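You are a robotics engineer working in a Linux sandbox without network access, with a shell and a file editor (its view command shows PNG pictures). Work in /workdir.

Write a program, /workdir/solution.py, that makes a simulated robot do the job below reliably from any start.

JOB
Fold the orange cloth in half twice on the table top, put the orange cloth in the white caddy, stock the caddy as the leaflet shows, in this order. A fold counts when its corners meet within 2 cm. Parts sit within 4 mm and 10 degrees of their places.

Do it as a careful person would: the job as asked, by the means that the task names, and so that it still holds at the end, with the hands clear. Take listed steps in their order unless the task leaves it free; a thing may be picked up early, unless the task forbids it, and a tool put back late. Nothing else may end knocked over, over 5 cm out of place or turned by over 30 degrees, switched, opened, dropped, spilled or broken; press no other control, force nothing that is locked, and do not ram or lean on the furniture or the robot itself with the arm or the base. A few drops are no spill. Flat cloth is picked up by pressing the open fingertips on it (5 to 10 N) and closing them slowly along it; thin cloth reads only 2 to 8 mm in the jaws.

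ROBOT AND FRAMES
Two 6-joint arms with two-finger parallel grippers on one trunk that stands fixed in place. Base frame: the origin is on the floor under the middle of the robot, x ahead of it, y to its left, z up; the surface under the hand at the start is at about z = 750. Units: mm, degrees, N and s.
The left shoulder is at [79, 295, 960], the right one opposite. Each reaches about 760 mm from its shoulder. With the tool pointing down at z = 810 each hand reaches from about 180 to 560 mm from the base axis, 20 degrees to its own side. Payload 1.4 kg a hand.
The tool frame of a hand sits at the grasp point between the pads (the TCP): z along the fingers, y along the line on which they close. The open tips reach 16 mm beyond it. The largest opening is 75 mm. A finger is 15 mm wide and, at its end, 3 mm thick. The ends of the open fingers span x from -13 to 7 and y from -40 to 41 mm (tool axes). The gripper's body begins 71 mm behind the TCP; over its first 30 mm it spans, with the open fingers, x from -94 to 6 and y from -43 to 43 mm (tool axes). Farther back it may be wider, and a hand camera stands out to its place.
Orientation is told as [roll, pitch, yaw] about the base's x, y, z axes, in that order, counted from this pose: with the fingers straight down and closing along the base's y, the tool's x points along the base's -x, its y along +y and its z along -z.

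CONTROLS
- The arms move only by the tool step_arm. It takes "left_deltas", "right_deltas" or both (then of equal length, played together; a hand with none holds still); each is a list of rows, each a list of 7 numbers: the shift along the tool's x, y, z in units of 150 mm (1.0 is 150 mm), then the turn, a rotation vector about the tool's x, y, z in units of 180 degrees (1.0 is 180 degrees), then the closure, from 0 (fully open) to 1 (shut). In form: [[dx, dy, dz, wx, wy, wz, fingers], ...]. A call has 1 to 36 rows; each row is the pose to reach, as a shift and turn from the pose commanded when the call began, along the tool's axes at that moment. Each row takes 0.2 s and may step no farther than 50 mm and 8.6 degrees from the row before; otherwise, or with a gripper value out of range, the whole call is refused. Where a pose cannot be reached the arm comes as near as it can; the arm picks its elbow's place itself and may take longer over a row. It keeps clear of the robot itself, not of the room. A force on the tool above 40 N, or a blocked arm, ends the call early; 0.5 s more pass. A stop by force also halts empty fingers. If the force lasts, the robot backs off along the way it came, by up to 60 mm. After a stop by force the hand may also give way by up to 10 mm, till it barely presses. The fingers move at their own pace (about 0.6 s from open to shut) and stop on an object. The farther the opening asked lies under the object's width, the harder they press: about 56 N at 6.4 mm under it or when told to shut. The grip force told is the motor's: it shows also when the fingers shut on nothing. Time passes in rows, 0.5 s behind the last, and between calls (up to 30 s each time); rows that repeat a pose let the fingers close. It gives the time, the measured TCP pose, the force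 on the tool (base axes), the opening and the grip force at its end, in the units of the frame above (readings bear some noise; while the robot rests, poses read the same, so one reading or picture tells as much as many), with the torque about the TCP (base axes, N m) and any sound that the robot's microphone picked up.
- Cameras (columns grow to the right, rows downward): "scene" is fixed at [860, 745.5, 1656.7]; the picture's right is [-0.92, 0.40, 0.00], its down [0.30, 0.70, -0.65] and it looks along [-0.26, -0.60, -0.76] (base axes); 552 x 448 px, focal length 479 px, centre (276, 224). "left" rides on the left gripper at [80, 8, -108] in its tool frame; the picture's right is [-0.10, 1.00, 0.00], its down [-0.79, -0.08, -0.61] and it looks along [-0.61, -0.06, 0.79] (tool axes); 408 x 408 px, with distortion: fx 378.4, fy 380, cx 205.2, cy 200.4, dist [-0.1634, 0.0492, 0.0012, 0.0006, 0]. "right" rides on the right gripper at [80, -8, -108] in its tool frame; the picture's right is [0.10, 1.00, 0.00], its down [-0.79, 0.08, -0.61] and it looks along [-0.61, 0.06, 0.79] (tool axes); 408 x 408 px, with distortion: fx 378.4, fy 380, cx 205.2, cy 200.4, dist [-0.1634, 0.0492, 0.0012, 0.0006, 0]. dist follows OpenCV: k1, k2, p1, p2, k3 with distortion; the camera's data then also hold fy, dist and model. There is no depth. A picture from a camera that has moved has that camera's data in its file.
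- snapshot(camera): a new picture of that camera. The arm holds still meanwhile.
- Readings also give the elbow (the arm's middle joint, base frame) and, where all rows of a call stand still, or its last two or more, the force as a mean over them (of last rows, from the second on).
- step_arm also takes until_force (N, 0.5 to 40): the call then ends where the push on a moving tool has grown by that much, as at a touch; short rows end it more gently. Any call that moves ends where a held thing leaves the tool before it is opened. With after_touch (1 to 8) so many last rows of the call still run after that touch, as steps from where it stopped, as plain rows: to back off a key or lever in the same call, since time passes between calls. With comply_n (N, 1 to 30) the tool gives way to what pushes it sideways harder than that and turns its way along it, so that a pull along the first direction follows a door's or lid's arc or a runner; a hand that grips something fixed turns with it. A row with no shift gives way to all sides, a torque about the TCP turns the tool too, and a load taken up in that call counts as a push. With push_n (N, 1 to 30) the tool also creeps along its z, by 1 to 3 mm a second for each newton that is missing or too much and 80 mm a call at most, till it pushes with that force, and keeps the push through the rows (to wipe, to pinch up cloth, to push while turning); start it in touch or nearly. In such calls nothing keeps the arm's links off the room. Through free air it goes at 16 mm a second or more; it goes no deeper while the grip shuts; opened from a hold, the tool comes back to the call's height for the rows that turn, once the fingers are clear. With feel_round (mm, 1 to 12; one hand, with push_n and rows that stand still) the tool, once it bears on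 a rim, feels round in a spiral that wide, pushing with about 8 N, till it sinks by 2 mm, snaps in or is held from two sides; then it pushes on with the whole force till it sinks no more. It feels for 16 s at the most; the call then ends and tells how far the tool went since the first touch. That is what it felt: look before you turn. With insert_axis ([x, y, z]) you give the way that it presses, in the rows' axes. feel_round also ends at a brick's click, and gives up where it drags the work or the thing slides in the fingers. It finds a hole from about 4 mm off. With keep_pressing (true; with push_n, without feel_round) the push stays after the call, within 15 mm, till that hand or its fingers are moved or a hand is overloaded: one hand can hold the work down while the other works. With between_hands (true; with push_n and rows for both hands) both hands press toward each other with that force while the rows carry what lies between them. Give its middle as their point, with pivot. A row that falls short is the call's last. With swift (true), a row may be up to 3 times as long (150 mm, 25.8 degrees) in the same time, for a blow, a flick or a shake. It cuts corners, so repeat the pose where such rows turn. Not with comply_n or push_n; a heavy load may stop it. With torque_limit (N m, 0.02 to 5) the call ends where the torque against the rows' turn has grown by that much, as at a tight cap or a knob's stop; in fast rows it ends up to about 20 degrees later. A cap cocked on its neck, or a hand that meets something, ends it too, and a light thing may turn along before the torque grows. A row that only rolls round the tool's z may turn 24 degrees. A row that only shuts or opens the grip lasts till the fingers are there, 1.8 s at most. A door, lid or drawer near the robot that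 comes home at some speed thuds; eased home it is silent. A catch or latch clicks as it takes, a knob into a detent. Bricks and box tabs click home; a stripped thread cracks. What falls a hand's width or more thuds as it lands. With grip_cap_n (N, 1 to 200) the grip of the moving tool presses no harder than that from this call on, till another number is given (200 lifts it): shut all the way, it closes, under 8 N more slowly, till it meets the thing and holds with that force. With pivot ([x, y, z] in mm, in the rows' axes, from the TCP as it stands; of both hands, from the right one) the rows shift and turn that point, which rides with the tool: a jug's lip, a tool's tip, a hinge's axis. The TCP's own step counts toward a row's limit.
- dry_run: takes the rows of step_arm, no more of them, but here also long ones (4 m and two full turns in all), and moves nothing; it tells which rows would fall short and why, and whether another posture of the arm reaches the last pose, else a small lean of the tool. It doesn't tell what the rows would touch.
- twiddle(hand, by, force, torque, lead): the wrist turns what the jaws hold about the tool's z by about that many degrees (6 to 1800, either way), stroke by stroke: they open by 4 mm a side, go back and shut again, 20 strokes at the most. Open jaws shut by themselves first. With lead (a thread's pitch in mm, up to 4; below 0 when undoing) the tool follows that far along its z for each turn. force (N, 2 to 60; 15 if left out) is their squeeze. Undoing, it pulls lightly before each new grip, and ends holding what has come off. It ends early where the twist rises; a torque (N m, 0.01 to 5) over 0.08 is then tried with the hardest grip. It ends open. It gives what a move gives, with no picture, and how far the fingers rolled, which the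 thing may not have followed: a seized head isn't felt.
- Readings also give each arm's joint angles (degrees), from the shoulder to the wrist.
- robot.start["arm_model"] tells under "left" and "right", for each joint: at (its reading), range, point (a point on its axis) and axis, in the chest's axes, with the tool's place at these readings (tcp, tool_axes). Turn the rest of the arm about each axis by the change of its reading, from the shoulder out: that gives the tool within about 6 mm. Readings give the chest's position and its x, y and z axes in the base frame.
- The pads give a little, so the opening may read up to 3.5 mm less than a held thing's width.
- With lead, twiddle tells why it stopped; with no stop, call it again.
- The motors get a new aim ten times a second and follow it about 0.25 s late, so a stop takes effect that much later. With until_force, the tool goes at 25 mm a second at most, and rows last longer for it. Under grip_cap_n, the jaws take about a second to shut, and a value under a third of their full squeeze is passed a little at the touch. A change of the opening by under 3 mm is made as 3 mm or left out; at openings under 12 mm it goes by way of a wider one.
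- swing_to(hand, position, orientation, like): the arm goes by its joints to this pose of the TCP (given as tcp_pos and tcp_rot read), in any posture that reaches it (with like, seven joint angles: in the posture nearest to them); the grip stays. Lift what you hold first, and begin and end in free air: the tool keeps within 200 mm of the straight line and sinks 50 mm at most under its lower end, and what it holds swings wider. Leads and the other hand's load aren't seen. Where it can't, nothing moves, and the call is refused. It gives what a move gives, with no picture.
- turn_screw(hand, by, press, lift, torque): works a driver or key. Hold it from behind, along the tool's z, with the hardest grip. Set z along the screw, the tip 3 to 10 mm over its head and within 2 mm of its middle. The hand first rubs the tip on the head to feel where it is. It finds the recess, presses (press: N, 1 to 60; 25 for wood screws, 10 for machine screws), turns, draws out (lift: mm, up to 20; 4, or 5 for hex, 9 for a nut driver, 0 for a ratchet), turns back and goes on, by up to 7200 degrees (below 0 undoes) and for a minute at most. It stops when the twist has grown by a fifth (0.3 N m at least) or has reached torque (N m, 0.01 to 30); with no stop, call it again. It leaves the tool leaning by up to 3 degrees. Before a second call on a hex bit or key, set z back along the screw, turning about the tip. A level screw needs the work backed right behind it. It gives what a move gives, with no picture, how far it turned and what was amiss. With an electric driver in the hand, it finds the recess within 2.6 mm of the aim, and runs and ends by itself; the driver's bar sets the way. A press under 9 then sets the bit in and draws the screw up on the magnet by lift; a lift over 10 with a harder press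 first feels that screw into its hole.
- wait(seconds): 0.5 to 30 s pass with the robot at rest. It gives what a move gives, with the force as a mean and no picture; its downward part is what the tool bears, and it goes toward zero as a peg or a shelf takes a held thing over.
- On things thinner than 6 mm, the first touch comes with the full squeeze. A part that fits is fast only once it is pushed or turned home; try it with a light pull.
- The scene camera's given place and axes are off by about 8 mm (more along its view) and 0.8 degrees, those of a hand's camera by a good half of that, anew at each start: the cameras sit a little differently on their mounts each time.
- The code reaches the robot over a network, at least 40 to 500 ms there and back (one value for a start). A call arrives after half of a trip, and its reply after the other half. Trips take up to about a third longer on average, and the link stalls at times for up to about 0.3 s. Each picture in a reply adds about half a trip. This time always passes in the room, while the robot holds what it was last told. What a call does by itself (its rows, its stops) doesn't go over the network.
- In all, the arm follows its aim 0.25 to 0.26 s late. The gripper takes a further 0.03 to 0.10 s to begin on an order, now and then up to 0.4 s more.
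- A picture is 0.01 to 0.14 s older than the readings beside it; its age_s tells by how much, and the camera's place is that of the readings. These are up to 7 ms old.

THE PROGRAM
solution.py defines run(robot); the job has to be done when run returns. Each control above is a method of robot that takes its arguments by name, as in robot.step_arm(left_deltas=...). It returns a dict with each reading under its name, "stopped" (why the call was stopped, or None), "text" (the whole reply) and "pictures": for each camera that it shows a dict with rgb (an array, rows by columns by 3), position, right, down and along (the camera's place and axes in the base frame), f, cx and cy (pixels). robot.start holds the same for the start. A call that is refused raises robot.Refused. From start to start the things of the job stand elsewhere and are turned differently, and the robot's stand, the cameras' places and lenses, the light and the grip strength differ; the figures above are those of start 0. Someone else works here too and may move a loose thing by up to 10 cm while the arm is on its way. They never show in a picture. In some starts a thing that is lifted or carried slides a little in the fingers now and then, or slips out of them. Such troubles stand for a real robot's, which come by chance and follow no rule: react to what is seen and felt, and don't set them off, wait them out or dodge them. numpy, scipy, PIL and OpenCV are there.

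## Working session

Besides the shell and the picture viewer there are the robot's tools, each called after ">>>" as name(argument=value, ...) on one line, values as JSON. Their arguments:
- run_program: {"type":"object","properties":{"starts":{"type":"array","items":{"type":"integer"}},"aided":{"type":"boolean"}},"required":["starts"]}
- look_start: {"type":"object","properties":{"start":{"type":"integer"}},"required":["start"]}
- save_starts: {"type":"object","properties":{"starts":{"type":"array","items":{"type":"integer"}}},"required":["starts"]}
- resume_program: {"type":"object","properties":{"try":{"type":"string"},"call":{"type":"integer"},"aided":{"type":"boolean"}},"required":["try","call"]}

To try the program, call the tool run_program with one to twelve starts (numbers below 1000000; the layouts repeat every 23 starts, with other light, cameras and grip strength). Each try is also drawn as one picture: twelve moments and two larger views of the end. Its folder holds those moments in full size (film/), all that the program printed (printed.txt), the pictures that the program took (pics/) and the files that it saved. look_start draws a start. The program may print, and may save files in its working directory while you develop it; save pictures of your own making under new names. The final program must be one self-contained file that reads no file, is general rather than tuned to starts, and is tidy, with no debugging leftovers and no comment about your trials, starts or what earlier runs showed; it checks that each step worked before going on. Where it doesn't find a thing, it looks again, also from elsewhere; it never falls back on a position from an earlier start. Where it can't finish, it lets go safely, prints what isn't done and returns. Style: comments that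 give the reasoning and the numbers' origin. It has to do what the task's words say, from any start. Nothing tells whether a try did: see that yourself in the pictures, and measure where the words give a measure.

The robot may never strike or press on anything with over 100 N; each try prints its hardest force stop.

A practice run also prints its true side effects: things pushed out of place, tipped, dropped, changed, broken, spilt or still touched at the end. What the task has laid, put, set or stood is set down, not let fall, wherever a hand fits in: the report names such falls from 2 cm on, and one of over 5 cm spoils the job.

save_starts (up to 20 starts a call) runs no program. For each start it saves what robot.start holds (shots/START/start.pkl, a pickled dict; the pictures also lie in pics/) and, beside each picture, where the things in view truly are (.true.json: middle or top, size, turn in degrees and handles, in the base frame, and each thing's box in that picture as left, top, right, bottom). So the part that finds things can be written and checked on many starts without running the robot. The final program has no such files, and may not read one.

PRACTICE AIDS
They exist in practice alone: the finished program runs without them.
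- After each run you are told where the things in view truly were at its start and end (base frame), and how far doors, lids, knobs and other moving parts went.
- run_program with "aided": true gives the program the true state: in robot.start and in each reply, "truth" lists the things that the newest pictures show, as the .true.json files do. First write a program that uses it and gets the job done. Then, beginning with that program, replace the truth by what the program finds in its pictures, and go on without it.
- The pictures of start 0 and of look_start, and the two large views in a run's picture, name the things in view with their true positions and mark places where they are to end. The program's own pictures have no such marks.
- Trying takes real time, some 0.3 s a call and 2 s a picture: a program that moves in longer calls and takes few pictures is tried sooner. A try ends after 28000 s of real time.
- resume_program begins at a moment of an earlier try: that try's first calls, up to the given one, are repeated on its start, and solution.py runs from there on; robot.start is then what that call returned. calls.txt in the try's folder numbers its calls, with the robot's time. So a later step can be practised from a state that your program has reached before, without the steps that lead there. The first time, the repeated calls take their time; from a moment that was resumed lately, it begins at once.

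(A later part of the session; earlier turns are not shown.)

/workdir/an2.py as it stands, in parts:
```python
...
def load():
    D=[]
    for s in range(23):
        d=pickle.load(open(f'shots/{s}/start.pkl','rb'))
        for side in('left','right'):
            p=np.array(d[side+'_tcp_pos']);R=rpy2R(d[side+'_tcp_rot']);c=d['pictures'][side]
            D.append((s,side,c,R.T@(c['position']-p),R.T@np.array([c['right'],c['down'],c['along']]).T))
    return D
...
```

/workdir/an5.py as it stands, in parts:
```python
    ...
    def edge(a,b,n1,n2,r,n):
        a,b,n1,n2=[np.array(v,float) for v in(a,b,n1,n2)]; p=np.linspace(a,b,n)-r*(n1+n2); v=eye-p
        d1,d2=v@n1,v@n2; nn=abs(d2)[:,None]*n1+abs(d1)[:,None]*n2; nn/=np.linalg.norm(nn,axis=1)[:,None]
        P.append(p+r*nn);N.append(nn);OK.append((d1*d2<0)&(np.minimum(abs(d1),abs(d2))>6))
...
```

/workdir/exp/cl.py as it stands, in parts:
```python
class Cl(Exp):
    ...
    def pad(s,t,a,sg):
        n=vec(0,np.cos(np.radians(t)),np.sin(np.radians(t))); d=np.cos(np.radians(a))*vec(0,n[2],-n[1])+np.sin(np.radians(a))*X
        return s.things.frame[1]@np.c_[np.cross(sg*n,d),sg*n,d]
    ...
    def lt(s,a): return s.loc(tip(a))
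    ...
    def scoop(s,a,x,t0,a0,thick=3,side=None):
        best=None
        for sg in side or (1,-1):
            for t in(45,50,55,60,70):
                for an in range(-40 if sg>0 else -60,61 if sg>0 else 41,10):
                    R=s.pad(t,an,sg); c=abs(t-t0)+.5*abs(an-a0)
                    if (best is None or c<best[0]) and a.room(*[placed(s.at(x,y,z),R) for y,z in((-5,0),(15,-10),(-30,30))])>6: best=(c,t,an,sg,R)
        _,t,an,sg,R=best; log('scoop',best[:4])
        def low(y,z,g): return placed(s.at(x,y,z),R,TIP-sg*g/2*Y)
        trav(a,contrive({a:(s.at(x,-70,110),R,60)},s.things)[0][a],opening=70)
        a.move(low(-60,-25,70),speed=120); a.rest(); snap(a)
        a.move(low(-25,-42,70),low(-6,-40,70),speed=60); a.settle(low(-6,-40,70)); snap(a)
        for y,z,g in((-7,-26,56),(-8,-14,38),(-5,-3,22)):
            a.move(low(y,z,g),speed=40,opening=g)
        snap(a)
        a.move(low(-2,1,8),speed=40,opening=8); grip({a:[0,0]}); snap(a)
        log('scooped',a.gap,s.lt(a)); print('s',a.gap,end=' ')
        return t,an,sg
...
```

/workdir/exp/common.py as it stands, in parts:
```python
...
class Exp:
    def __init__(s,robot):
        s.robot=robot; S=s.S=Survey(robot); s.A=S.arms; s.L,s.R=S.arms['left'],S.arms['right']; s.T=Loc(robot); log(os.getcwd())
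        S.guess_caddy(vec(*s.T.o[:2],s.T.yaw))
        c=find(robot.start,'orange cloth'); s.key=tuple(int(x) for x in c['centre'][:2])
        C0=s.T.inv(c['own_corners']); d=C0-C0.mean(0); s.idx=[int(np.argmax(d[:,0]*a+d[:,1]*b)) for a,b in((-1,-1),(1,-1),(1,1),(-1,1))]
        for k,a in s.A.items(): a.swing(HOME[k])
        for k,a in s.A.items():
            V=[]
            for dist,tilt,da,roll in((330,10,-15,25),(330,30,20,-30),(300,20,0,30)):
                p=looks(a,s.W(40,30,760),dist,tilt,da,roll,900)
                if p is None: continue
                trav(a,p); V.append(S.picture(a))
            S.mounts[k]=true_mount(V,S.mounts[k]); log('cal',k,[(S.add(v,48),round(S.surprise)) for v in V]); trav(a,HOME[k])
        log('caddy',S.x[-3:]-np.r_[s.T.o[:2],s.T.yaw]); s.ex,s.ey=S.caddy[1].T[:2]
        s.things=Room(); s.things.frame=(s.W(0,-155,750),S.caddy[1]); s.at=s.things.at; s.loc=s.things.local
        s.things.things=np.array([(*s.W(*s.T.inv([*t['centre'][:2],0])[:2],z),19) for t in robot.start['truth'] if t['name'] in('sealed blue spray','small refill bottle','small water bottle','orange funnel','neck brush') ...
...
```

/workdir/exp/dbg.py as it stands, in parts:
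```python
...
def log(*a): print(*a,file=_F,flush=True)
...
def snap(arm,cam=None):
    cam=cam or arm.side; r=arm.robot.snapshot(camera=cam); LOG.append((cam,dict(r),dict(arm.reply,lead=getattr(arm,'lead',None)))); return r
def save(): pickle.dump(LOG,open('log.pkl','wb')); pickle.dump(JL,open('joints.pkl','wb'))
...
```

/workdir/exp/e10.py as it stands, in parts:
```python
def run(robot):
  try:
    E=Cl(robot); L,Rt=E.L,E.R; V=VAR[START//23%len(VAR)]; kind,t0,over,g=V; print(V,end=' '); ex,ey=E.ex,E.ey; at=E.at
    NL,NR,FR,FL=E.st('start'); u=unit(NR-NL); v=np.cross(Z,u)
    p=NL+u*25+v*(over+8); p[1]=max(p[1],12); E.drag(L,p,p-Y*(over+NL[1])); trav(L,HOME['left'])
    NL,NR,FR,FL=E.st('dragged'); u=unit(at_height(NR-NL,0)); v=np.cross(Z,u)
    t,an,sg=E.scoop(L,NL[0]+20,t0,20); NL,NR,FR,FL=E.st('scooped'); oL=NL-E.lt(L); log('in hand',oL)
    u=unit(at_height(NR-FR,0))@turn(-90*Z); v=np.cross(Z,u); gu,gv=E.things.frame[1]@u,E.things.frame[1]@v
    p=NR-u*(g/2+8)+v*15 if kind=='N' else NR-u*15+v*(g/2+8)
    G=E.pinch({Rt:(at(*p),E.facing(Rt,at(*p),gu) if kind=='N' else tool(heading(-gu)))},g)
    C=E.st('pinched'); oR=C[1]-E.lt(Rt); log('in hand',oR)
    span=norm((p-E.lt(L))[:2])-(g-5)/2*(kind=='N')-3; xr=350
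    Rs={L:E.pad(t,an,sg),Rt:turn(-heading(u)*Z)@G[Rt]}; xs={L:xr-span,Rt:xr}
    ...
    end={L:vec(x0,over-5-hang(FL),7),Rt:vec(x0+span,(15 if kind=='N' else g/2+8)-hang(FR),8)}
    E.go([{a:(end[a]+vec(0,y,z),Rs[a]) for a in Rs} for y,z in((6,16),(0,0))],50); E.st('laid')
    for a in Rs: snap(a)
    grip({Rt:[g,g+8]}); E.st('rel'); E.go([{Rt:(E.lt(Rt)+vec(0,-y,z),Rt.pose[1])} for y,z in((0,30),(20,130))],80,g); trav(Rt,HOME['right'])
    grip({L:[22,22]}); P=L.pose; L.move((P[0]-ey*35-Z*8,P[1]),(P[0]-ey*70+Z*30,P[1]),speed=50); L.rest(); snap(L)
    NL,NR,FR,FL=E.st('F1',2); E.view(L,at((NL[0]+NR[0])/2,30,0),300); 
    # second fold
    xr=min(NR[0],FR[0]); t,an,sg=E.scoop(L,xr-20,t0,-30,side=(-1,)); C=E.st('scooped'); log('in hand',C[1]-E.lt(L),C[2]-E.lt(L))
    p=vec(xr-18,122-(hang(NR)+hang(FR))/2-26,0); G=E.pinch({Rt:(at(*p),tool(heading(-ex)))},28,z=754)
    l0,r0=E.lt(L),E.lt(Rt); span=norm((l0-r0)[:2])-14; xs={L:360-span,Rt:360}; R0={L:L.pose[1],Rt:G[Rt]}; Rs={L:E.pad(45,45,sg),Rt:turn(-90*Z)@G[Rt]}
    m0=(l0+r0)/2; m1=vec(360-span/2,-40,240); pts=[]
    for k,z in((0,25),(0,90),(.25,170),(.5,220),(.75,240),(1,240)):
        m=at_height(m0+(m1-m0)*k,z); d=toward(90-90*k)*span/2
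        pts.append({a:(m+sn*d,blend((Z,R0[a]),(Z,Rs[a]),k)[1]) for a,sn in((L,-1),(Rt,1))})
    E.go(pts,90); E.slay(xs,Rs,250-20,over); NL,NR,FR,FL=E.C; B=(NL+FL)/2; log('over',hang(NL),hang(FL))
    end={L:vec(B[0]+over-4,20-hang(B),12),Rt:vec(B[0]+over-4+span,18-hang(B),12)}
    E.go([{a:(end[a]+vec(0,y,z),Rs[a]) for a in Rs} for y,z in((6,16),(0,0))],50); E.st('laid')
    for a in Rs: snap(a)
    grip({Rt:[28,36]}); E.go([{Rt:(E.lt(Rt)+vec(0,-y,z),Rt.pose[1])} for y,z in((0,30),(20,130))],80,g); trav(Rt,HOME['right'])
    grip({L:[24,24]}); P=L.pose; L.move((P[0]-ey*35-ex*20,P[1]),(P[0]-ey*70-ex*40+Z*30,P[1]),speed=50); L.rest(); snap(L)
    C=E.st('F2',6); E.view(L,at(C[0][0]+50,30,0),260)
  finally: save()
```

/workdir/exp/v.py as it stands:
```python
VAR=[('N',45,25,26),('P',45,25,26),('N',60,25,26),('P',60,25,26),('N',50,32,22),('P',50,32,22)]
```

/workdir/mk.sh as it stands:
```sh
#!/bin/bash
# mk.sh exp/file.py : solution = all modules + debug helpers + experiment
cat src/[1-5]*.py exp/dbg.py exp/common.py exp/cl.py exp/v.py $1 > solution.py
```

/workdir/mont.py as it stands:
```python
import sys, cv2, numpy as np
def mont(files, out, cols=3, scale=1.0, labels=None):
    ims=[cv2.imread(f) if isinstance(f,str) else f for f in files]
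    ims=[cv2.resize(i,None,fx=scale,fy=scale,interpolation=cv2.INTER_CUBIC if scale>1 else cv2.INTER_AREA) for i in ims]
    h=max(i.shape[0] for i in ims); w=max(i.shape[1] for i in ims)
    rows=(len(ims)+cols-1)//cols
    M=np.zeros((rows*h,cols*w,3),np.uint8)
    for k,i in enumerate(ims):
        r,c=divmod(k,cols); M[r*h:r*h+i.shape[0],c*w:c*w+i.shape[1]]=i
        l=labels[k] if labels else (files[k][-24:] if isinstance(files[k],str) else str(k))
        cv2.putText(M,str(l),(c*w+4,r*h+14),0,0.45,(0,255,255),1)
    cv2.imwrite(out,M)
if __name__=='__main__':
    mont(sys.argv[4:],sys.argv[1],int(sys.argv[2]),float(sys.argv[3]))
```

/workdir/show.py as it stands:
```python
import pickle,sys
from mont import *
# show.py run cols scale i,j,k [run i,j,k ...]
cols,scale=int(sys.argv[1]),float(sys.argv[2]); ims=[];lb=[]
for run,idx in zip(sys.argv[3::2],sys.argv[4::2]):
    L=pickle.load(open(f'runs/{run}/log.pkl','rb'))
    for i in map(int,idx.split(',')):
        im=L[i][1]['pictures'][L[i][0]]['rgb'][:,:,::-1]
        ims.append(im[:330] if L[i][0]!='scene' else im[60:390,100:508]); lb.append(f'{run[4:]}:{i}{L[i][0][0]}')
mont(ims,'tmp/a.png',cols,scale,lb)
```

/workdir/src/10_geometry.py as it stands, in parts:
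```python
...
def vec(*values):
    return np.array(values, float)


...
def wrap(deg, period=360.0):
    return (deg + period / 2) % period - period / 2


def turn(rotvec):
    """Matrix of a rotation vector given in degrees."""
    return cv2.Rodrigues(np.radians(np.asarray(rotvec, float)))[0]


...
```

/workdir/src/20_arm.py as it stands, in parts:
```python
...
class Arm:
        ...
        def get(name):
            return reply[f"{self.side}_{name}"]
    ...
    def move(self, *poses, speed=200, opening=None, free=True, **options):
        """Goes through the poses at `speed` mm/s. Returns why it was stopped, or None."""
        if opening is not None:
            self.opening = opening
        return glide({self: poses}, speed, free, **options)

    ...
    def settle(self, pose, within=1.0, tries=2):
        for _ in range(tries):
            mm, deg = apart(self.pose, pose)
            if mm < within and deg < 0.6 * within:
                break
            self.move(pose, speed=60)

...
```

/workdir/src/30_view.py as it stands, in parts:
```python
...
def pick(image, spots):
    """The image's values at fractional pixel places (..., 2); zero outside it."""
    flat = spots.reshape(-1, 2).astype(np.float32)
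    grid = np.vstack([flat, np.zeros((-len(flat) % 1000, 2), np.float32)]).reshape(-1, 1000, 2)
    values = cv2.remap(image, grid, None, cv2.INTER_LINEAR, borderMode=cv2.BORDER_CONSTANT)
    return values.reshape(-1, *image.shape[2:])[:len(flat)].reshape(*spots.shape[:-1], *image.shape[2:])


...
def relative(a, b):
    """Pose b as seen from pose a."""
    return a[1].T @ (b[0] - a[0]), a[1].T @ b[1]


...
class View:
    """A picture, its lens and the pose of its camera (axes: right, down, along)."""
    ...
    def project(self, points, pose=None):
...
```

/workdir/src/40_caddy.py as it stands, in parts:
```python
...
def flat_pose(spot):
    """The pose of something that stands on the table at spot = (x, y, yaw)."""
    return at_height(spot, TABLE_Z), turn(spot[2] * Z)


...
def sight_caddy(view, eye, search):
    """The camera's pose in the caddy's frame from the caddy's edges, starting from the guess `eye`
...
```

View /workdir/tmp/a.png

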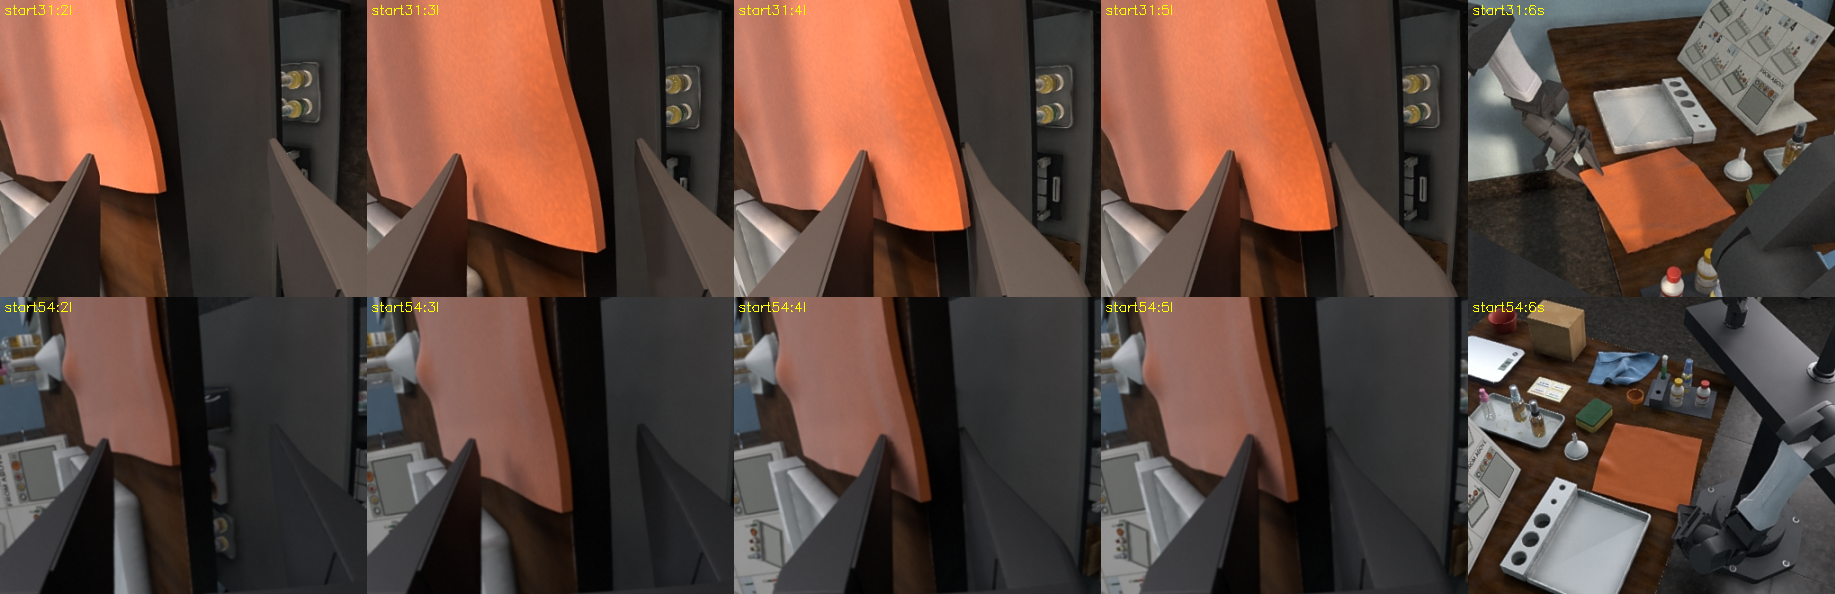

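```bash
cd /workdir; cat > tmp/edge.py <<'E'
import numpy as np,json,pickle
exec(''.join(open(f'/workdir/src/{f}.py').read() for f in('10_geometry','20_arm','25_shape','30_view')))
np.set_printoptions(suppress=True,precision=0)
for n in range(23):
    T=json.load(open(f'shots/{n}/pics/000_scene.true.json'))['things']
    t=[x for x in T if x['name']=='table top']; c=[x for x in T if x['name']=='white caddy' and 'top' in x]
    if n==0: print(t,c)
    if t and c:
        t,c=t[0],c[0]; print(n,(vec(*t['top'])-c['top'])@turn(c['yaw']*Z),t.get('size'),wrap(t['yaw']-c['yaw']),end=' ; ')
E
python3 tmp/edge.py; grep -h STATE runs/015_start*/log.txt | grep -E "dragged|scooped" | cut -c1-110
```

```text
[] [{'name': 'white caddy', 'top': [723.0, 281.0, 754.0], 'size': [240.0, 186.0], 'yaw': -135.0}]
1 [ 58. 287.  -4.] [885.0, 1273.0] 90.0 ; 2 [ 59. 288.  -4.] [885.0, 1273.0] 90.0 ; 5 [ 59. 286.  -4.] [885.0, 1273.0] 90.0 ; 7 [ 59. 286.  -4.] [885.0, 1273.0] 90.0 ; 8 [ 58. 287.  -4.] [885.0, 1273.0] 90.0 ; 9 [ 58. 287.  -4.] [885.0, 1273.0] 90.0 ; 15 [ 58. 287.  -4.] [885.0, 1273.0] 90.0 ; 16 [ 58. 287.  -4.] [885.0, 1273.0] 90.0 ; 19 [ 58. 287.  -4.] [885.0, 1273.0] 90.0 ; 21 [ 58. 287.  -4.] [885.0, 1273.0] 90.0 ; STATE dragged 1 [[167, -27, 4], [412, 15, 3], [368, 255, 3], [136, 210, 3]] 763.0 [240, 244, 248, 236, 347, 33
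STATE scooped 6 [[172, -34, 0], [412, 14, 3], [366, 255, 3], [133, 206, 3]] 761.0 [243, 245, 245, 238, 348, 33
STATE scooped 25 [[119, 107, 3], [264, 7, 3], [395, 211, 3], [204, 308, 3]] 782.0 [218, 242, 176, 215, 295, 30
STATE dragged 1 [[173, -29, 4], [417, 18, 3], [368, 258, 3], [138, 211, 3]] 764.0 [242, 245, 249, 235, 347, 34
STATE scooped 6 [[178, -35, 0], [418, 19, 3], [366, 257, 3], [135, 204, 3]] 761.0 [242, 244, 246, 237, 347, 33
STATE scooped 25 [[185, -43, -18], [424, 14, 3], [354, 250, 3], [124, 178, 3]] 761.0 [230, 246, 246, 241, 339,
STATE dragged 1 [[169, -27, 4], [413, 15, 3], [371, 255, 3], [139, 213, 3]] 763.0 [242, 244, 247, 236, 347, 33
STATE scooped 6 [[175, -34, 2], [415, 16, 3], [366, 255, 3], [134, 202, 3]] 761.0 [240, 244, 245, 238, 346, 33
STATE scooped 25 [[176, -41, -21], [419, -6, 3], [367, 235, 3], [132, 187, 3]] 757.0 [233, 247, 246, 240, 336,
STATE dragged 1 [[165, -19, 4], [412, 16, 3], [375, 257, 3], [142, 221, 3]] 763.0 [241, 244, 249, 235, 346, 33
STATE scooped 6 [[166, -21, 4], [412, 16, 3], [375, 257, 3], [142, 221, 3]] 763.0 [243, 244, 249, 235, 347, 33
STATE scooped 25 [[170, -32, -1], [414, 2, 3], [373, 244, 3], [136, 205, 3]] 757.0 [240, 245, 246, 240, 343, 3
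STATE dragged 1 [[168, -30, 2], [413, 12, 3], [368, 253, 3], [137, 209, 3]] 764.0 [241, 245, 248, 235, 346, 33
STATE scooped 6 [[169, -32, 5], [413, 12, 3], [368, 253, 3], [137, 209, 3]] 764.0 [243, 245, 248, 235, 347, 33
STATE scooped 25 [[396, -22, 9], [448, 33, 3], [393, -3, 4], [244, 119, 3]] 800.0 [207, 66, 76, 193, 19, 222]
STATE dragged 1 [[168, -18, 4], [413, 16, 3], [376, 258, 3], [144, 221, 3]] 763.0 [241, 245, 248, 235, 346, 33
STATE scooped 6 [[175, -28, 3], [414, 16, 3], [373, 258, 3], [139, 213, 3]] 760.0 [244, 245, 244, 238, 348, 33
STATE scooped 25 [[107, 213, 26], [255, 21, 3], [366, 220, 3], [127, 209, 3]] 780.0 [31, 229, 243, 239, 260, 2
```

```bash
cd /workdir; ls runs/015_start31/pics | head -30 | tr '\n' ' '; cat > tmp/edge.py <<'E'
import numpy as np,json,pickle,sys,glob
sys.path.insert(0,'.')
from mont import *
exec(''.join(open(f'/workdir/src/{f}.py').read() for f in('10_geometry','20_arm','25_shape','30_view','40_caddy')))
ims=[]
for f in sorted(glob.glob('runs/015_start31/pics/*left.png'))[1:4]+sorted(glob.glob('runs/015_start54/pics/*left.png'))[1:4]:
    d=json.load(open(f[:-4]+'.json')); d['rgb']=cv2.imread(f)[:,:,::-1]; v=View(d)
    r=sight_caddy(v,relative(flat_pose(vec(723,210,-135)),v.pose),48)
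    if r is None: continue
    v.pose=r[0]; xs,ys=np.arange(-50,250,1.),np.arange(-60,-230,-1.)
    im=pick(v.rgb,v.project(np.stack([*np.meshgrid(xs,ys),np.zeros((len(ys),len(xs)))],-1)))
    im=(255*(im/255.)**.5).astype(np.uint8)[:,:,::-1].copy()
    for y in(155,175): im[y-60,::6]=(0,255,0)
    ims.append(im)
mont(ims,'tmp/a.png',3,1.6,list(range(9)))
E
python3 tmp/edge.py
```

```text
000_left.json 000_left.png 000_right.json 000_right.png 000_scene.json 000_scene.png 006_left.json 006_left.png 009_left.json 009_left.png 013_left.json 013_left.png 019_right.json 019_right.png 022_right.json 022_right.png 026_right.json 026_right.png 029_scene.json 029_scene.png 039_scene.json 039_scene.png 044_left.json 044_left.png 049_left.json 049_left.png 054_left.json 054_left.png 057_left.json 057_left.png 
```

View /workdir/tmp/a.png

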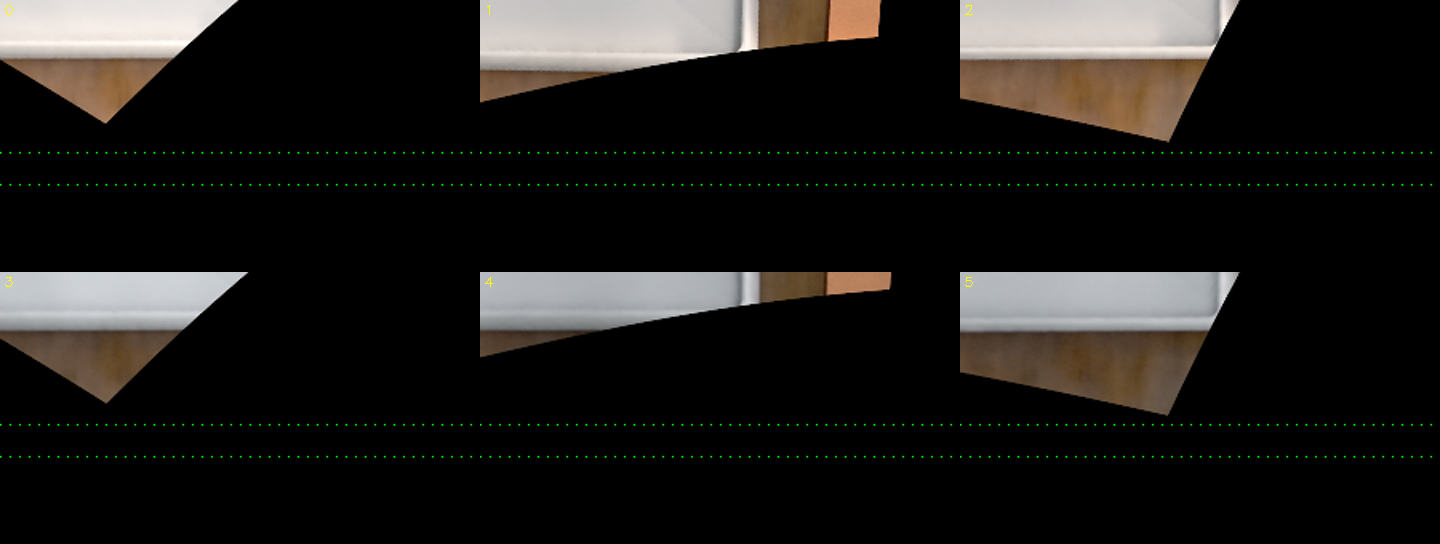

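```bash
cd /workdir; python3 - <<'E'
s=open('tmp/edge.py').read()
s=s.replace("sorted(glob.glob('runs/015_start31/pics/*left.png'))[1:4]+sorted(glob.glob('runs/015_start54/pics/*left.png'))[1:4]","sorted(glob.glob('runs/015_start*/pics/029_scene.png'))").replace(",48)",",12)").replace("-50,250","-100,450").replace("3,1.6","3,0.9")
open('tmp/edge.py','w').write(s)
E
python3 tmp/edge.py
```

```text
(no output)
```

View /workdir/tmp/a.png

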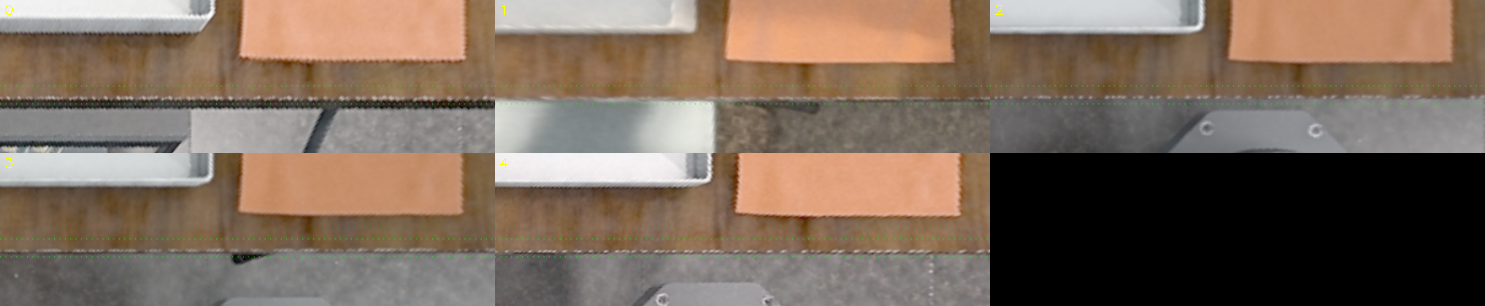

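```bash
cd /workdir
sed -i 's/-155,750/-170,750/' exp/common.py exp/cl.py
python3 - <<'E'
s=open('exp/cl.py').read()
s=s.replace("a.move(low(-25,-42,70),low(-6,-40,70),speed=60); a.settle(low(-6,-40,70)); snap(a)","a.move(low(-28,-34,70),low(-8,-32,70),speed=60); snap(a)")
s=s.replace("((-7,-26,56),(-8,-14,38),(-5,-3,22))","((-7,-16,46),(-5,-4,22))")
s=s.replace("log('scooped',a.gap,s.lt(a)); print('s',a.gap,end=' ')","log('scooped',a.gap,s.lt(a)); print('s',a.gap,end=' '); assert 1<a.gap<15")
open('exp/cl.py','w').write(s)
s=open('exp/e10.py').read()
s=s.replace("  finally: save()","  except AssertionError: print('stop')\n  finally: save()").replace("p=NL+u*25+v*(over+8)","p=NL+u*35+v*(over+8)").replace(",28,z=754)",",34,z=754)").replace("-26,0)","-29,0)").replace("[28,36]","[30,38]")
open('exp/e10.py','w').write(s)
E
echo "VAR=[('N',45,25,32),('P',45,25,32),('N',60,25,32),('P',60,30,32)]" > exp/v.py; ./mk.sh exp/e10.py
```

```text
(no output)
```

>>> run_program(starts=[8,31,54,77], aided=true)

```text
start 8: the program ran to its end; ended at 162 s after 90 calls; force stops 0; side effects: none; picture: runs/016_start8/film.png
truly, at the start (base frame, mm): orange cloth middle [515.0, 10.0, 754.0], its own corners [[518.0, 184.0, 754.0], [340.0, 11.0, 753.0], [523.0, -154.0, 753.0], [674.0, -1.0, 753.0]], 97% lying open; table top top [885.0, -34.0, 750.0], turned -45.0 degrees; white caddy top [723.0, 210.0, 754.0], turned -135.0 degrees; sealed blue spray middle [287.0, -175.0, 814.0], turned -39.0 degrees; small refill bottle middle [338.0, -135.0, 800.0], turned -66.0 degrees; small water bottle middle [273.0, -100.0, 800.0], turned 128.0 degrees; orange funnel middle [458.0, -160.0, 781.0], turned -48.0 degrees; neck brush middle [340.0, -220.0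, 812.0], turned -39.0 degrees; kit board middle [313.0, -150.0, 769.0], turned -129.0 degrees; wiping cloth middle [429.0, -343.0, 760.0], its own corners [[440.0, -290.0, 753.0], [548.0, -319.0, 753.0], [481.0, -387.0, 760.0], [297.0, -335.0, 767.0]], 65% lying open; sponge middle [580.0, -169.0, 766.0]; small funnel middle [665.0, -78.0, 784.0], turned -45.0 degrees; label middle [635.0, -333.0, 751.0], turned -45.0 degrees
truly, at the end (base frame, mm): orange cloth middle [448.0, 94.0, 757.0], its own corners [[456.0, 225.0, 751.0], [359.0, 10.0, 761.0], [348.0, 5.0, 759.0], [456.0, 223.0, 744.0]], 48% lying open; table top top [885.0, -34.0, 750.0], turned -45.0 degrees; white caddy top [723.0, 210.0, 754.0], turned -135.0 degrees; sealed blue spray middle [287.0, -175.0, 814.0], turned -39.0 degrees; small refill bottle middle [338.0, -135.0, 800.0], turned -66.0 degrees; small water bottle middle [273.0, -100.0, 800.0], turned 128.0 degrees; orange funnel middle [458.0, -160.0, 781.0], turned -48.0 degrees; neck brush middle [340.0, -220.0, 812.0], turned -39.0 degrees; kit board middle [313.0, -150.0, 769.0], turned -129.0 degrees; wiping cloth middle [429.0, -343.0, 760.0], its own corners [[440.0, -290.0, 753.0], [548.0, -319.0, 753.0], [481.0, -387.0, 760.0], [297.0, -335.0, 767.0]], 65% lying open; bottle carton lid middle [569.0, -527.0, 878.0], turned to -0.0 degrees (shut 0.0, open 150.0); sponge middle [580.0, -169.0, 766.0]; small funnel middle [665.0, -78.0, 784.0], turned -45.0 degrees; bottle carton middle [576.0, -519.0, 814.0], turned -45.0 degrees
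truly, parts that move: bottle carton lid turns from 0 (shut) to 150 (open) degrees: -0 at the start, -0 to -0 on the way, -0 at the end; black spray button slides from 0 (shut) to 6 (open) mm: -0 at the start, -0 to -0 on the way, -0 at the end; white spray button slides from 0 (shut) to 6 (open) mm: -0 at the start, -0 to -0 on the way, -0 at the end
('N', 45, 25, 32) s 2.9 [7.6] F1 [7, 12] | s 0.0 stop

start 31: the program ran to its end; ended at 155 s after 90 calls; force stops 0; side effects: kit cloth on the floor; picture: runs/016_start31/film.png
truly, at the start (base frame, mm): orange cloth middle [515.0, 10.0, 754.0], its own corners [[518.0, 184.0, 754.0], [340.0, 11.0, 753.0], [523.0, -154.0, 753.0], [674.0, -1.0, 753.0]], 97% lying open; table top top [885.0, -34.0, 750.0], turned -45.0 degrees; white caddy top [723.0, 210.0, 754.0], turned -135.0 degrees; sealed blue spray middle [287.0, -175.0, 814.0], turned -39.0 degrees; small refill bottle middle [338.0, -135.0, 800.0], turned -66.0 degrees; small water bottle middle [273.0, -100.0, 800.0], turned 128.0 degrees; orange funnel middle [458.0, -160.0, 781.0], turned -48.0 degrees; neck brush middle [340.0, -220.0, 812.0], turned -39.0 degrees; kit board middle [313.0, -150.0, 769.0], turned -129.0 degrees; wiping cloth middle [429.0, -343.0, 760.0], its own corners [[439.0, -290.0, 753.0], [548.0, -319.0, 753.0], [480.0, -387.0, 760.0], [297.0, -335.0, 767.0]], 65% lying open; sponge middle [580.0, -170.0, 766.0]; label middle [635.0, -333.0, 751.0], turned -45.0 degrees; label middle [659.0, -309.0, 751.0], turned -45.0 degrees; small funnel middle [665.0, -78.0, 784.0], turned -45.0 degrees; label backing card middle [665.0, -339.0, 750.0], turned -45.0 degrees; bottle carton middle [576.0, -520.0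, 814.0], turned -45.0 degrees
truly, at the end (base frame, mm): table top top [885.0, -34.0, 750.0], turned -45.0 degrees; white caddy top [723.0, 210.0, 754.0], turned -135.0 degrees; sealed blue spray middle [287.0, -175.0, 814.0], turned -39.0 degrees; small refill bottle middle [338.0, -135.0, 800.0], turned -66.0 degrees; small water bottle middle [273.0, -100.0, 800.0], turned 128.0 degrees; white caddy middle [743.0, 190.0, 768.0], turned -135.0 degrees; wiping cloth middle [429.0, -343.0, 760.0], its own corners [[439.0, -290.0, 753.0], [548.0, -319.0, 753.0], [480.0, -387.0, 760.0], [297.0, -335.0, 767.0]], 65% lying open; bottle carton lid middle [569.0, -527.0, 878.0], turned to -0.0 degrees (shut 0.0, open 150.0); small funnel middle [665.0, -78.0, 784.0], turned -45.0 degrees; kit board middle [313.0, -150.0, 769.0], turned -129.0 degrees; bottle carton middle [576.0, -520.0, 814.0], turned -45.0 degrees; sponge middle [580.0, -170.0, 766.0]
truly, parts that move: black spray button slides from 0 (shut) to 6 (open) mm: -0 at the start, -0 to -0 on the way, -0 at the end; bottle carton lid turns from 0 (shut) to 150 (open) degrees: -0 at the start, -0 to -0 on the way, -0 at the end
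('P', 45, 25, 32) s 3.1 [0.0] F1 [150, 125] | s 0.0 stop

start 54: the program ran to its end; ended at 132 s after 90 calls; force stops 0; side effects: none; picture: runs/016_start54/film.png
truly, at the start (base frame, mm): orange cloth middle [515.0, 10.0, 754.0], its own corners [[518.0, 184.0, 754.0], [340.0, 11.0, 753.0], [523.0, -154.0, 753.0], [674.0, -1.0, 753.0]], 97% lying open; table top top [885.0, -34.0, 750.0], turned -45.0 degrees; white caddy top [723.0, 210.0, 754.0], turned -135.0 degrees; sealed blue spray middle [287.0, -175.0, 814.0], turned -39.0 degrees; small refill bottle middle [338.0, -135.0, 800.0], turned -66.0 degrees; small water bottle middle [273.0, -100.0, 800.0], turned 128.0 degrees; orange funnel middle [458.0, -160.0, 781.0], turned -48.0 degrees; neck brush middle [340.0, -220.0, 812.0], turned -39.0 degrees; wiping cloth middle [429.0, -343.0, 760.0], its own corners [[440.0, -290.0, 753.0], [548.0, -319.0, 753.0], [481.0, -387.0, 760.0], [297.0, -335.0, 767.0]], 65% lying open; bottle carton lid middle [569.0, -527.0, 878.0], turned to -0.0 degrees (shut 0.0, open 150.0); kit board middle [313.0, -150.0, 769.0], turned -129.0 degrees; bottle carton middle [576.0, -519.0, 814.0], turned -45.0 degrees
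truly, at the end (base frame, mm): orange cloth middle [449.0, 84.0, 759.0], its own corners [[444.0, 217.0, 751.0], [366.0, -8.0, 763.0], [359.0, -16.0, 759.0], [448.0, 212.0, 746.0]], 46% lying open; table top top [885.0, -34.0, 750.0], turned -45.0 degrees; white caddy top [723.0, 210.0, 754.0], turned -135.0 degrees; sealed blue spray middle [287.0, -175.0, 814.0], turned -39.0 degrees; small refill bottle middle [338.0, -135.0, 800.0], turned -66.0 degrees; small water bottle middle [273.0, -100.0, 800.0], turned 128.0 degrees; orange funnel middle [458.0, -160.0, 781.0], turned -48.0 degrees; neck brush middle [340.0, -220.0, 812.0], turned -39.0 degrees; kit board middle [313.0, -150.0, 769.0], turned -129.0 degrees; wiping cloth middle [429.0, -343.0, 760.0], its own corners [[440.0, -290.0, 753.0], [548.0, -319.0, 753.0], [481.0, -387.0, 760.0], [297.0, -335.0, 767.0]], 65% lying open; bottle carton lid middle [569.0, -527.0, 878.0], turned to -0.0 degrees (shut 0.0, open 150.0); bottle carton middle [576.0, -519.0, 814.0], turned -45.0 degrees; sponge middle [580.0, -169.0, 766.0]; small funnel middle [665.0, -78.0, 784.0], turned -45.0 degrees
truly, parts that move: bottle carton lid turns from 0 (shut) to 150 (open) degrees: -0 at the start, -0 to -0 on the way, -0 at the end; black spray button slides from 0 (shut) to 6 (open) mm: -0 at the start, -0 to -0 on the way, -0 at the end; white spray button slides from 0 (shut) to 6 (open) mm: -0 at the start, -0 to -0 on the way, -0 at the end
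('N', 60, 25, 32) s 2.9 [6.8] F1 [8, 11] | s 0.0 stop

start 77: the program ran to its end; ended at 223 s after 124 calls; force stops 0; side effects: kit cloth on the floor; picture: runs/016_start77/film.png
truly, at the start (base frame, mm): orange cloth middle [515.0, 10.0, 754.0], its own corners [[518.0, 184.0, 754.0], [340.0, 11.0, 753.0], [523.0, -154.0, 753.0], [674.0, -1.0, 753.0]], 97% lying open; table top top [885.0, -34.0, 750.0], turned -45.0 degrees; white caddy top [723.0, 210.0, 754.0], turned -135.0 degrees; sealed blue spray middle [287.0, -175.0, 814.0], turned -39.0 degrees; small refill bottle middle [338.0, -135.0, 800.0], turned -66.0 degrees; small water bottle middle [273.0, -100.0, 800.0], turned 128.0 degrees; orange funnel middle [458.0, -160.0, 781.0], turned -48.0 degrees; neck brush middle [340.0, -220.0, 812.0], turned -39.0 degrees; kit board middle [313.0, -150.0, 769.0], turned -129.0 degrees; wiping cloth middle [429.0, -343.0, 760.0], its own corners [[439.0, -290.0, 753.0], [548.0, -319.0, 753.0], [480.0, -387.0, 760.0], [297.0, -335.0, 767.0]], 65% lying open; sponge middle [580.0, -170.0, 766.0]; label middle [635.0, -333.0, 751.0], turned -45.0 degrees; label middle [659.0, -309.0, 751.0], turned -45.0 degrees; bottle carton lid middle [569.0, -527.0, 878.0], turned to -0.0 degrees (shut 0.0, open 150.0); small funnel middle [665.0, -78.0, 784.0], turned -45.0 degrees; label backing card middle [665.0, -339.0, 750.0], turned -45.0 degrees
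truly, at the end (base frame, mm): orange cloth middle [339.0, 143.0, 19.0], its own corners [[350.0, 40.0, 6.0], [429.0, 138.0, 15.0], [356.0, 191.0, 8.0], [219.0, 190.0, 8.0]], 35% lying open; table top top [885.0, -34.0, 750.0], turned -45.0 degrees; white caddy top [723.0, 210.0, 754.0], turned -135.0 degrees; sealed blue spray middle [287.0, -175.0, 814.0], turned -39.0 degrees; small refill bottle middle [338.0, -135.0, 800.0], turned -66.0 degrees; small water bottle middle [273.0, -100.0, 800.0], turned 128.0 degrees; orange funnel middle [458.0, -160.0, 781.0], turned -48.0 degrees; neck brush middle [340.0, -220.0, 812.0], turned -39.0 degrees; kit board middle [313.0, -150.0, 769.0], turned -129.0 degrees; wiping cloth middle [429.0, -343.0, 760.0], its own corners [[439.0, -290.0, 753.0], [548.0, -319.0, 753.0], [480.0, -387.0, 760.0], [297.0, -335.0, 767.0]], 65% lying open; sponge middle [580.0, -170.0, 766.0]; bottle carton lid middle [569.0, -527.0, 878.0], turned to -0.0 degrees (shut 0.0, open 150.0); small funnel middle [665.0, -78.0, 784.0], turned -45.0 degrees; bottle carton middle [576.0, -520.0, 814.0], turned -45.0 degrees
truly, parts that move: bottle carton lid turns from 0 (shut) to 150 (open) degrees: -0 at the start, -0 to -0 on the way, -0 at the end; black spray button slides from 0 (shut) to 6 (open) mm: -0 at the start, -0 to -0 on the way, -0 at the end; white spray button slides from 0 (shut) to 6 (open) mm: -0 at the start, -0 to -0 on the way, -0 at the end
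('P', 60, 30, 32) s 3.9 [0.0] F1 [40, 184] | s 2.1 [0.0] F2 [199, 90, 126, 137, 151, 216] |
```

```bash
cd /workdir; for s in 8 54; do grep -E "STATE|in hand|over|scooped|shut|press" runs/016_start$s/log.txt | cut -c1-150; done; grep -E "STATE|in hand|shut|press" runs/016_start31/log.txt | head -8 | cut -c1-150; python3 show.py 5 0.9 016_start8 7,10,12,13,15,16,19,21 016_start31 7,8
```

```text
STATE start 0 [[163, 43, 4], [412, 40, 3], [399, 286, 3], [184, 285, 3]] 776.0 [242, 246, 248, 215, 338, 334]
STATE dragged 1 [[171, -20, -3], [415, 25, 3], [367, 265, 3], [136, 218, 3]] 763.0 [240, 245, 248, 236, 346, 340]
scooped 2.9 [191.1  -0.6   6.9]
STATE scooped 6 [[171, -14, 22], [415, 24, 3], [363, 263, 3], [132, 210, 3]] 772.0 [228, 245, 248, 237, 338, 339]
in hand [-20.  -13.2  15.1]
press [-1.4 -0.5  8.1] [ 2.  -0.8 -1.4]
shut [(7.6, np.float64(9.5), array([-5.9, -1.2, -1.3]))] 
STATE pinched 8 [[175, -15, 22], [400, 27, 3], [368, 259, 3], [132, 210, 3]] 772.0 [230, 234, 230, 240, 335, 325]
in hand [17.7 -4.9  2.8]
STATE hang 9 [[148, -55, 131], [363, -47, 104], [396, -17, -75], [161, -53, -103]] 881.0 [234, 185, 216, 240, 324, 289]
STATE swept 10 [[148, 156, 105], [363, 164, 77], [409, 42, 9], [172, 0, 3]] 855.0 [188, 147, 217, 241, 300, 263]
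STATE back 11 [[149, 15, 57], [359, 25, 33], [409, 42, 9], [172, 0, 3]] 807.0 [61, 59, 211, 241, 266, 191]
over 0.41273426595796536 -42.01367260523487
STATE laid 14 [[173, 9, 25], [388, 49, 8], [409, 45, 9], [172, 2, 3]] 775.0 [23, 22, 220, 241, 240, 221]
STATE rel 17 [[173, 9, 25], [392, 50, 7], [408, 45, 10], [172, 2, 3]] 779.0 [23, 17, 225, 240, 239, 226]
STATE F1 19 [[178, -29, 1], [399, 54, 11], [410, 50, 9], [180, -28, -6]] 781.0 [7, 12, 236, 244, 245, 235]
scooped 0.0 [393.3 -21.   70.3]
STATE start 0 [[163, 43, 4], [412, 40, 3], [399, 286, 3], [184, 285, 3]] 776.0 [242, 246, 248, 215, 338, 334]
STATE dragged 1 [[170, -23, -6], [414, 21, 3], [365, 262, 3], [135, 213, 3]] 764.0 [239, 246, 247, 235, 345, 339]
scooped 2.9 [190.1  -1.8   4.4]
STATE scooped 6 [[170, -22, 18], [414, 22, 3], [363, 261, 3], [132, 208, 3]] 768.0 [234, 244, 248, 238, 342, 339]
in hand [-19.7 -19.8  13.6]
press [-0.3 -2.2  7.3] [ 2.   0.1 -1.7]
shut [(6.8, np.float64(10.3), array([-0. , -0.3, -2. ]))] 
STATE pinched 8 [[173, -20, 18], [409, 27, 3], [366, 258, 3], [132, 208, 3]] 768.0 [233, 234, 241, 240, 339, 331]
in hand [21.  -3.7  3.5]
STATE hang 9 [[148, -60, 135], [374, -41, 107], [392, -10, -73], [154, -34, -96]] 885.0 [233, 184, 229, 241, 325, 299]
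STATE swept 10 [[150, 152, 104], [373, 169, 84], [417, 61, 9], [182, 7, 3]] 854.0 [180, 138, 225, 242, 298, 264]
STATE back 11 [[149, 11, 63], [371, 28, 38], [416, 60, 9], [182, 5, 3]] 813.0 [68, 63, 224, 241, 277, 194]
over -5.244119983534432 -60.3984489160851
STATE laid 14 [[187, 6, 23], [408, 75, 12], [424, 70, 9], [187, 8, 3]] 777.0 [20, 16, 232, 244, 246, 231]
STATE rel 17 [[187, 6, 23], [410, 70, 8], [424, 71, 8], [187, 8, 3]] 780.0 [20, 14, 233, 245, 247, 231]
STATE F1 19 [[192, -32, 1], [407, 72, 13], [417, 72, 9], [193, -26, -4]] 785.0 [8, 11, 238, 245, 248, 235]
scooped 0.0 [390.7 -61.7 100.5]
STATE start 0 [[163, 43, 4], [412, 40, 3], [399, 286, 3], [184, 285, 3]] 776.0 [242, 246, 248, 215, 338, 334]
STATE dragged 1 [[168, -24, -7], [410, 19, 3], [363, 259, 3], [134, 213, 3]] 764.0 [240, 245, 247, 234, 345, 338]
STATE scooped 6 [[169, -19, 24], [412, 19, 3], [360, 258, 3], [128, 205, 3]] 774.0 [228, 245, 246, 238, 337, 339]
in hand [-18.6 -19.6  17.8]
press [1.4 0.6 8.9] [ 1.1 -0.7 -7.3]
shut [(0.0, np.float64(9.5), array([ 2. , -0.7, -7.9]))] 
STATE pinched 8 [[168, -20, 26], [410, 19, 3], [363, 255, 3], [128, 205, 3]] 776.0 [229, 241, 246, 241, 337, 338]
in hand [ 16.3 -19.6   9.4]
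```

View /workdir/tmp/a.png

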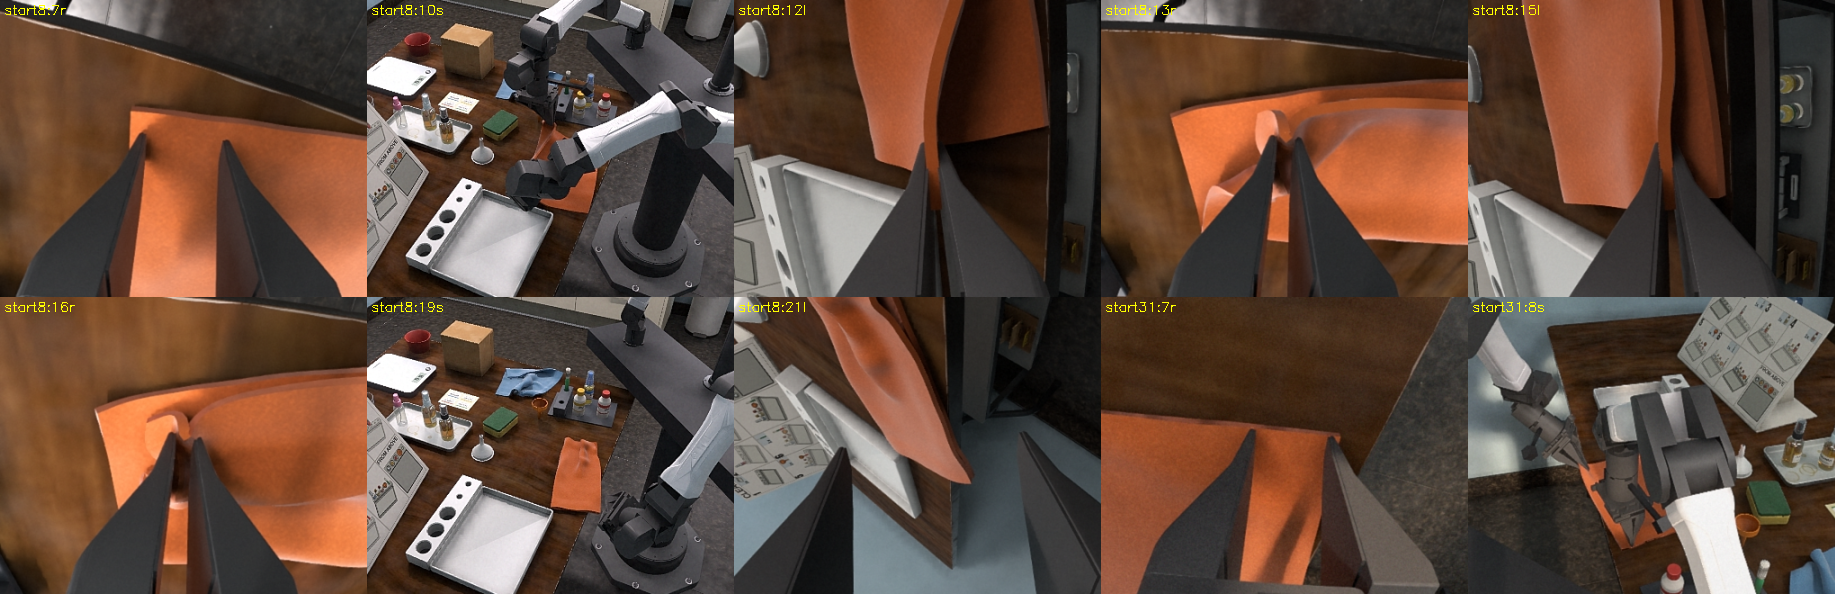

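```bash
cd /workdir; cat > zoom.py <<'E'
import pickle,sys,numpy as np
from mont import *
# zoom.py cols scale half run i,j,k ... : scene pictures cropped around the cloth
cols,scale,h=int(sys.argv[1]),float(sys.argv[2]),int(sys.argv[3]); ims=[];lb=[]
for run,idx in zip(sys.argv[4::2],sys.argv[5::2]):
    L=pickle.load(open(f'runs/{run}/log.pkl','rb'))
    for i in map(int,idx.split(',')):
        p=L[i][1]['pictures'][L[i][0]]; im=p['rgb'][:,:,::-1]
        if L[i][0]=='scene':
            c=[t for t in L[i][1]['truth'] if t['name']=='orange cloth']; u,v=276,224
            if c: d=np.array(c[0]['centre'])-p['position']; u,v=[int(p[k]+p['f']*(d@p[a])/(d@p['along'])) for k,a in(('cx','right'),('cy','down'))]
            im=np.pad(im,((h,h),(h,h),(0,0)))[v:v+2*h,u:u+2*h]
        else: im=cv2.resize(im[:330,39:369],(2*h,2*h),interpolation=cv2.INTER_AREA) if scale*2*h<330 else im[:330,39:369]
        ims.append(cv2.resize(im,(int(2*h*scale),)*2,interpolation=cv2.INTER_CUBIC)); lb.append(f'{run[4:]}:{i}{L[i][0][0]}')
mont(ims,'tmp/a.png',cols,1,lb)
E
python3 zoom.py 5 2 75 016_start8 8,9,10,11,20 016_start54 8,9,10,11,20; grep -A14 "STATE pinched" runs/016_start8/log.txt | cut -c1-150
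```

```text
STATE pinched 8 [[175, -15, 22], [400, 27, 3], [368, 259, 3], [132, 210, 3]] 772.0 [230, 234, 230, 240, 335, 325]
in hand [17.7 -4.9  2.8]
 way 0.0 [(array([ 0.,  0., -0.]), 41), (array([ 0.,  0., -0.]), 30)]
 way 0.0 [(array([ 0.,  0., -0.]), 41), (array([ 0.,  0., -0.]), 30)]
go l [454.2 209.9 827.1] e [-1.4 -1.1 -1.4] [-0.5  0.9 -0.1] F [-0.8 -1.3 -1.4] gap 2.9 t 95.9  
go r [345.9  37.3 826.2] e [ 4.   0.3 -6.9] [ 0.1 -0.5 -0.7] F [ 0.8  0.6 -0.9] gap 7.6 t 95.9  
 way 0.1 [(array([-0.,  1., -1.]), 24), (array([-10.,   2.,   2.]), 6)]
 way 0.0 [(array([ 0., -0.,  0.]), 40), (array([-0., -0., -0.]), 13)]
go l [443.8 255.3 880.1] e [-0.8 -0.3 -3.7] [-0.   0.7  0. ] F [-0.5 -0.1  0.6] gap 2.9 t 100.4  
go r [317.7 111.2 886. ] e [-0.3 -0.3 -2. ] [-0.1 -0.5 -0. ] F [-0.6 -2.5 -1.2] gap 7.2 t 100.4  
STATE hang 9 [[148, -55, 131], [363, -47, 104], [396, -17, -75], [161, -53, -103]] 881.0 [234, 185, 216, 240, 324, 289]
 way 0.0 [(array([ 0., -0., -0.]), 41), (array([-0.,  0., -0.]), 16)]
 way 0.0 [(array([ 0., -0., -0.]), 28), (array([-0.,  0., -0.]), 14)]
go l [594.1 105.9 850.1] e [-0.   0.3 -0.6] [-0.2  0.   0. ] F [-5.3  0.4  0. ] gap 2.9 t 104.8  
go r [468.  -38.2 856. ] e [-1.8 -1.5 -3.1] [ 0.   0.5 -0.2] F [-4.4 -1.2 -0.7] gap 7.2 t 104.8  
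```

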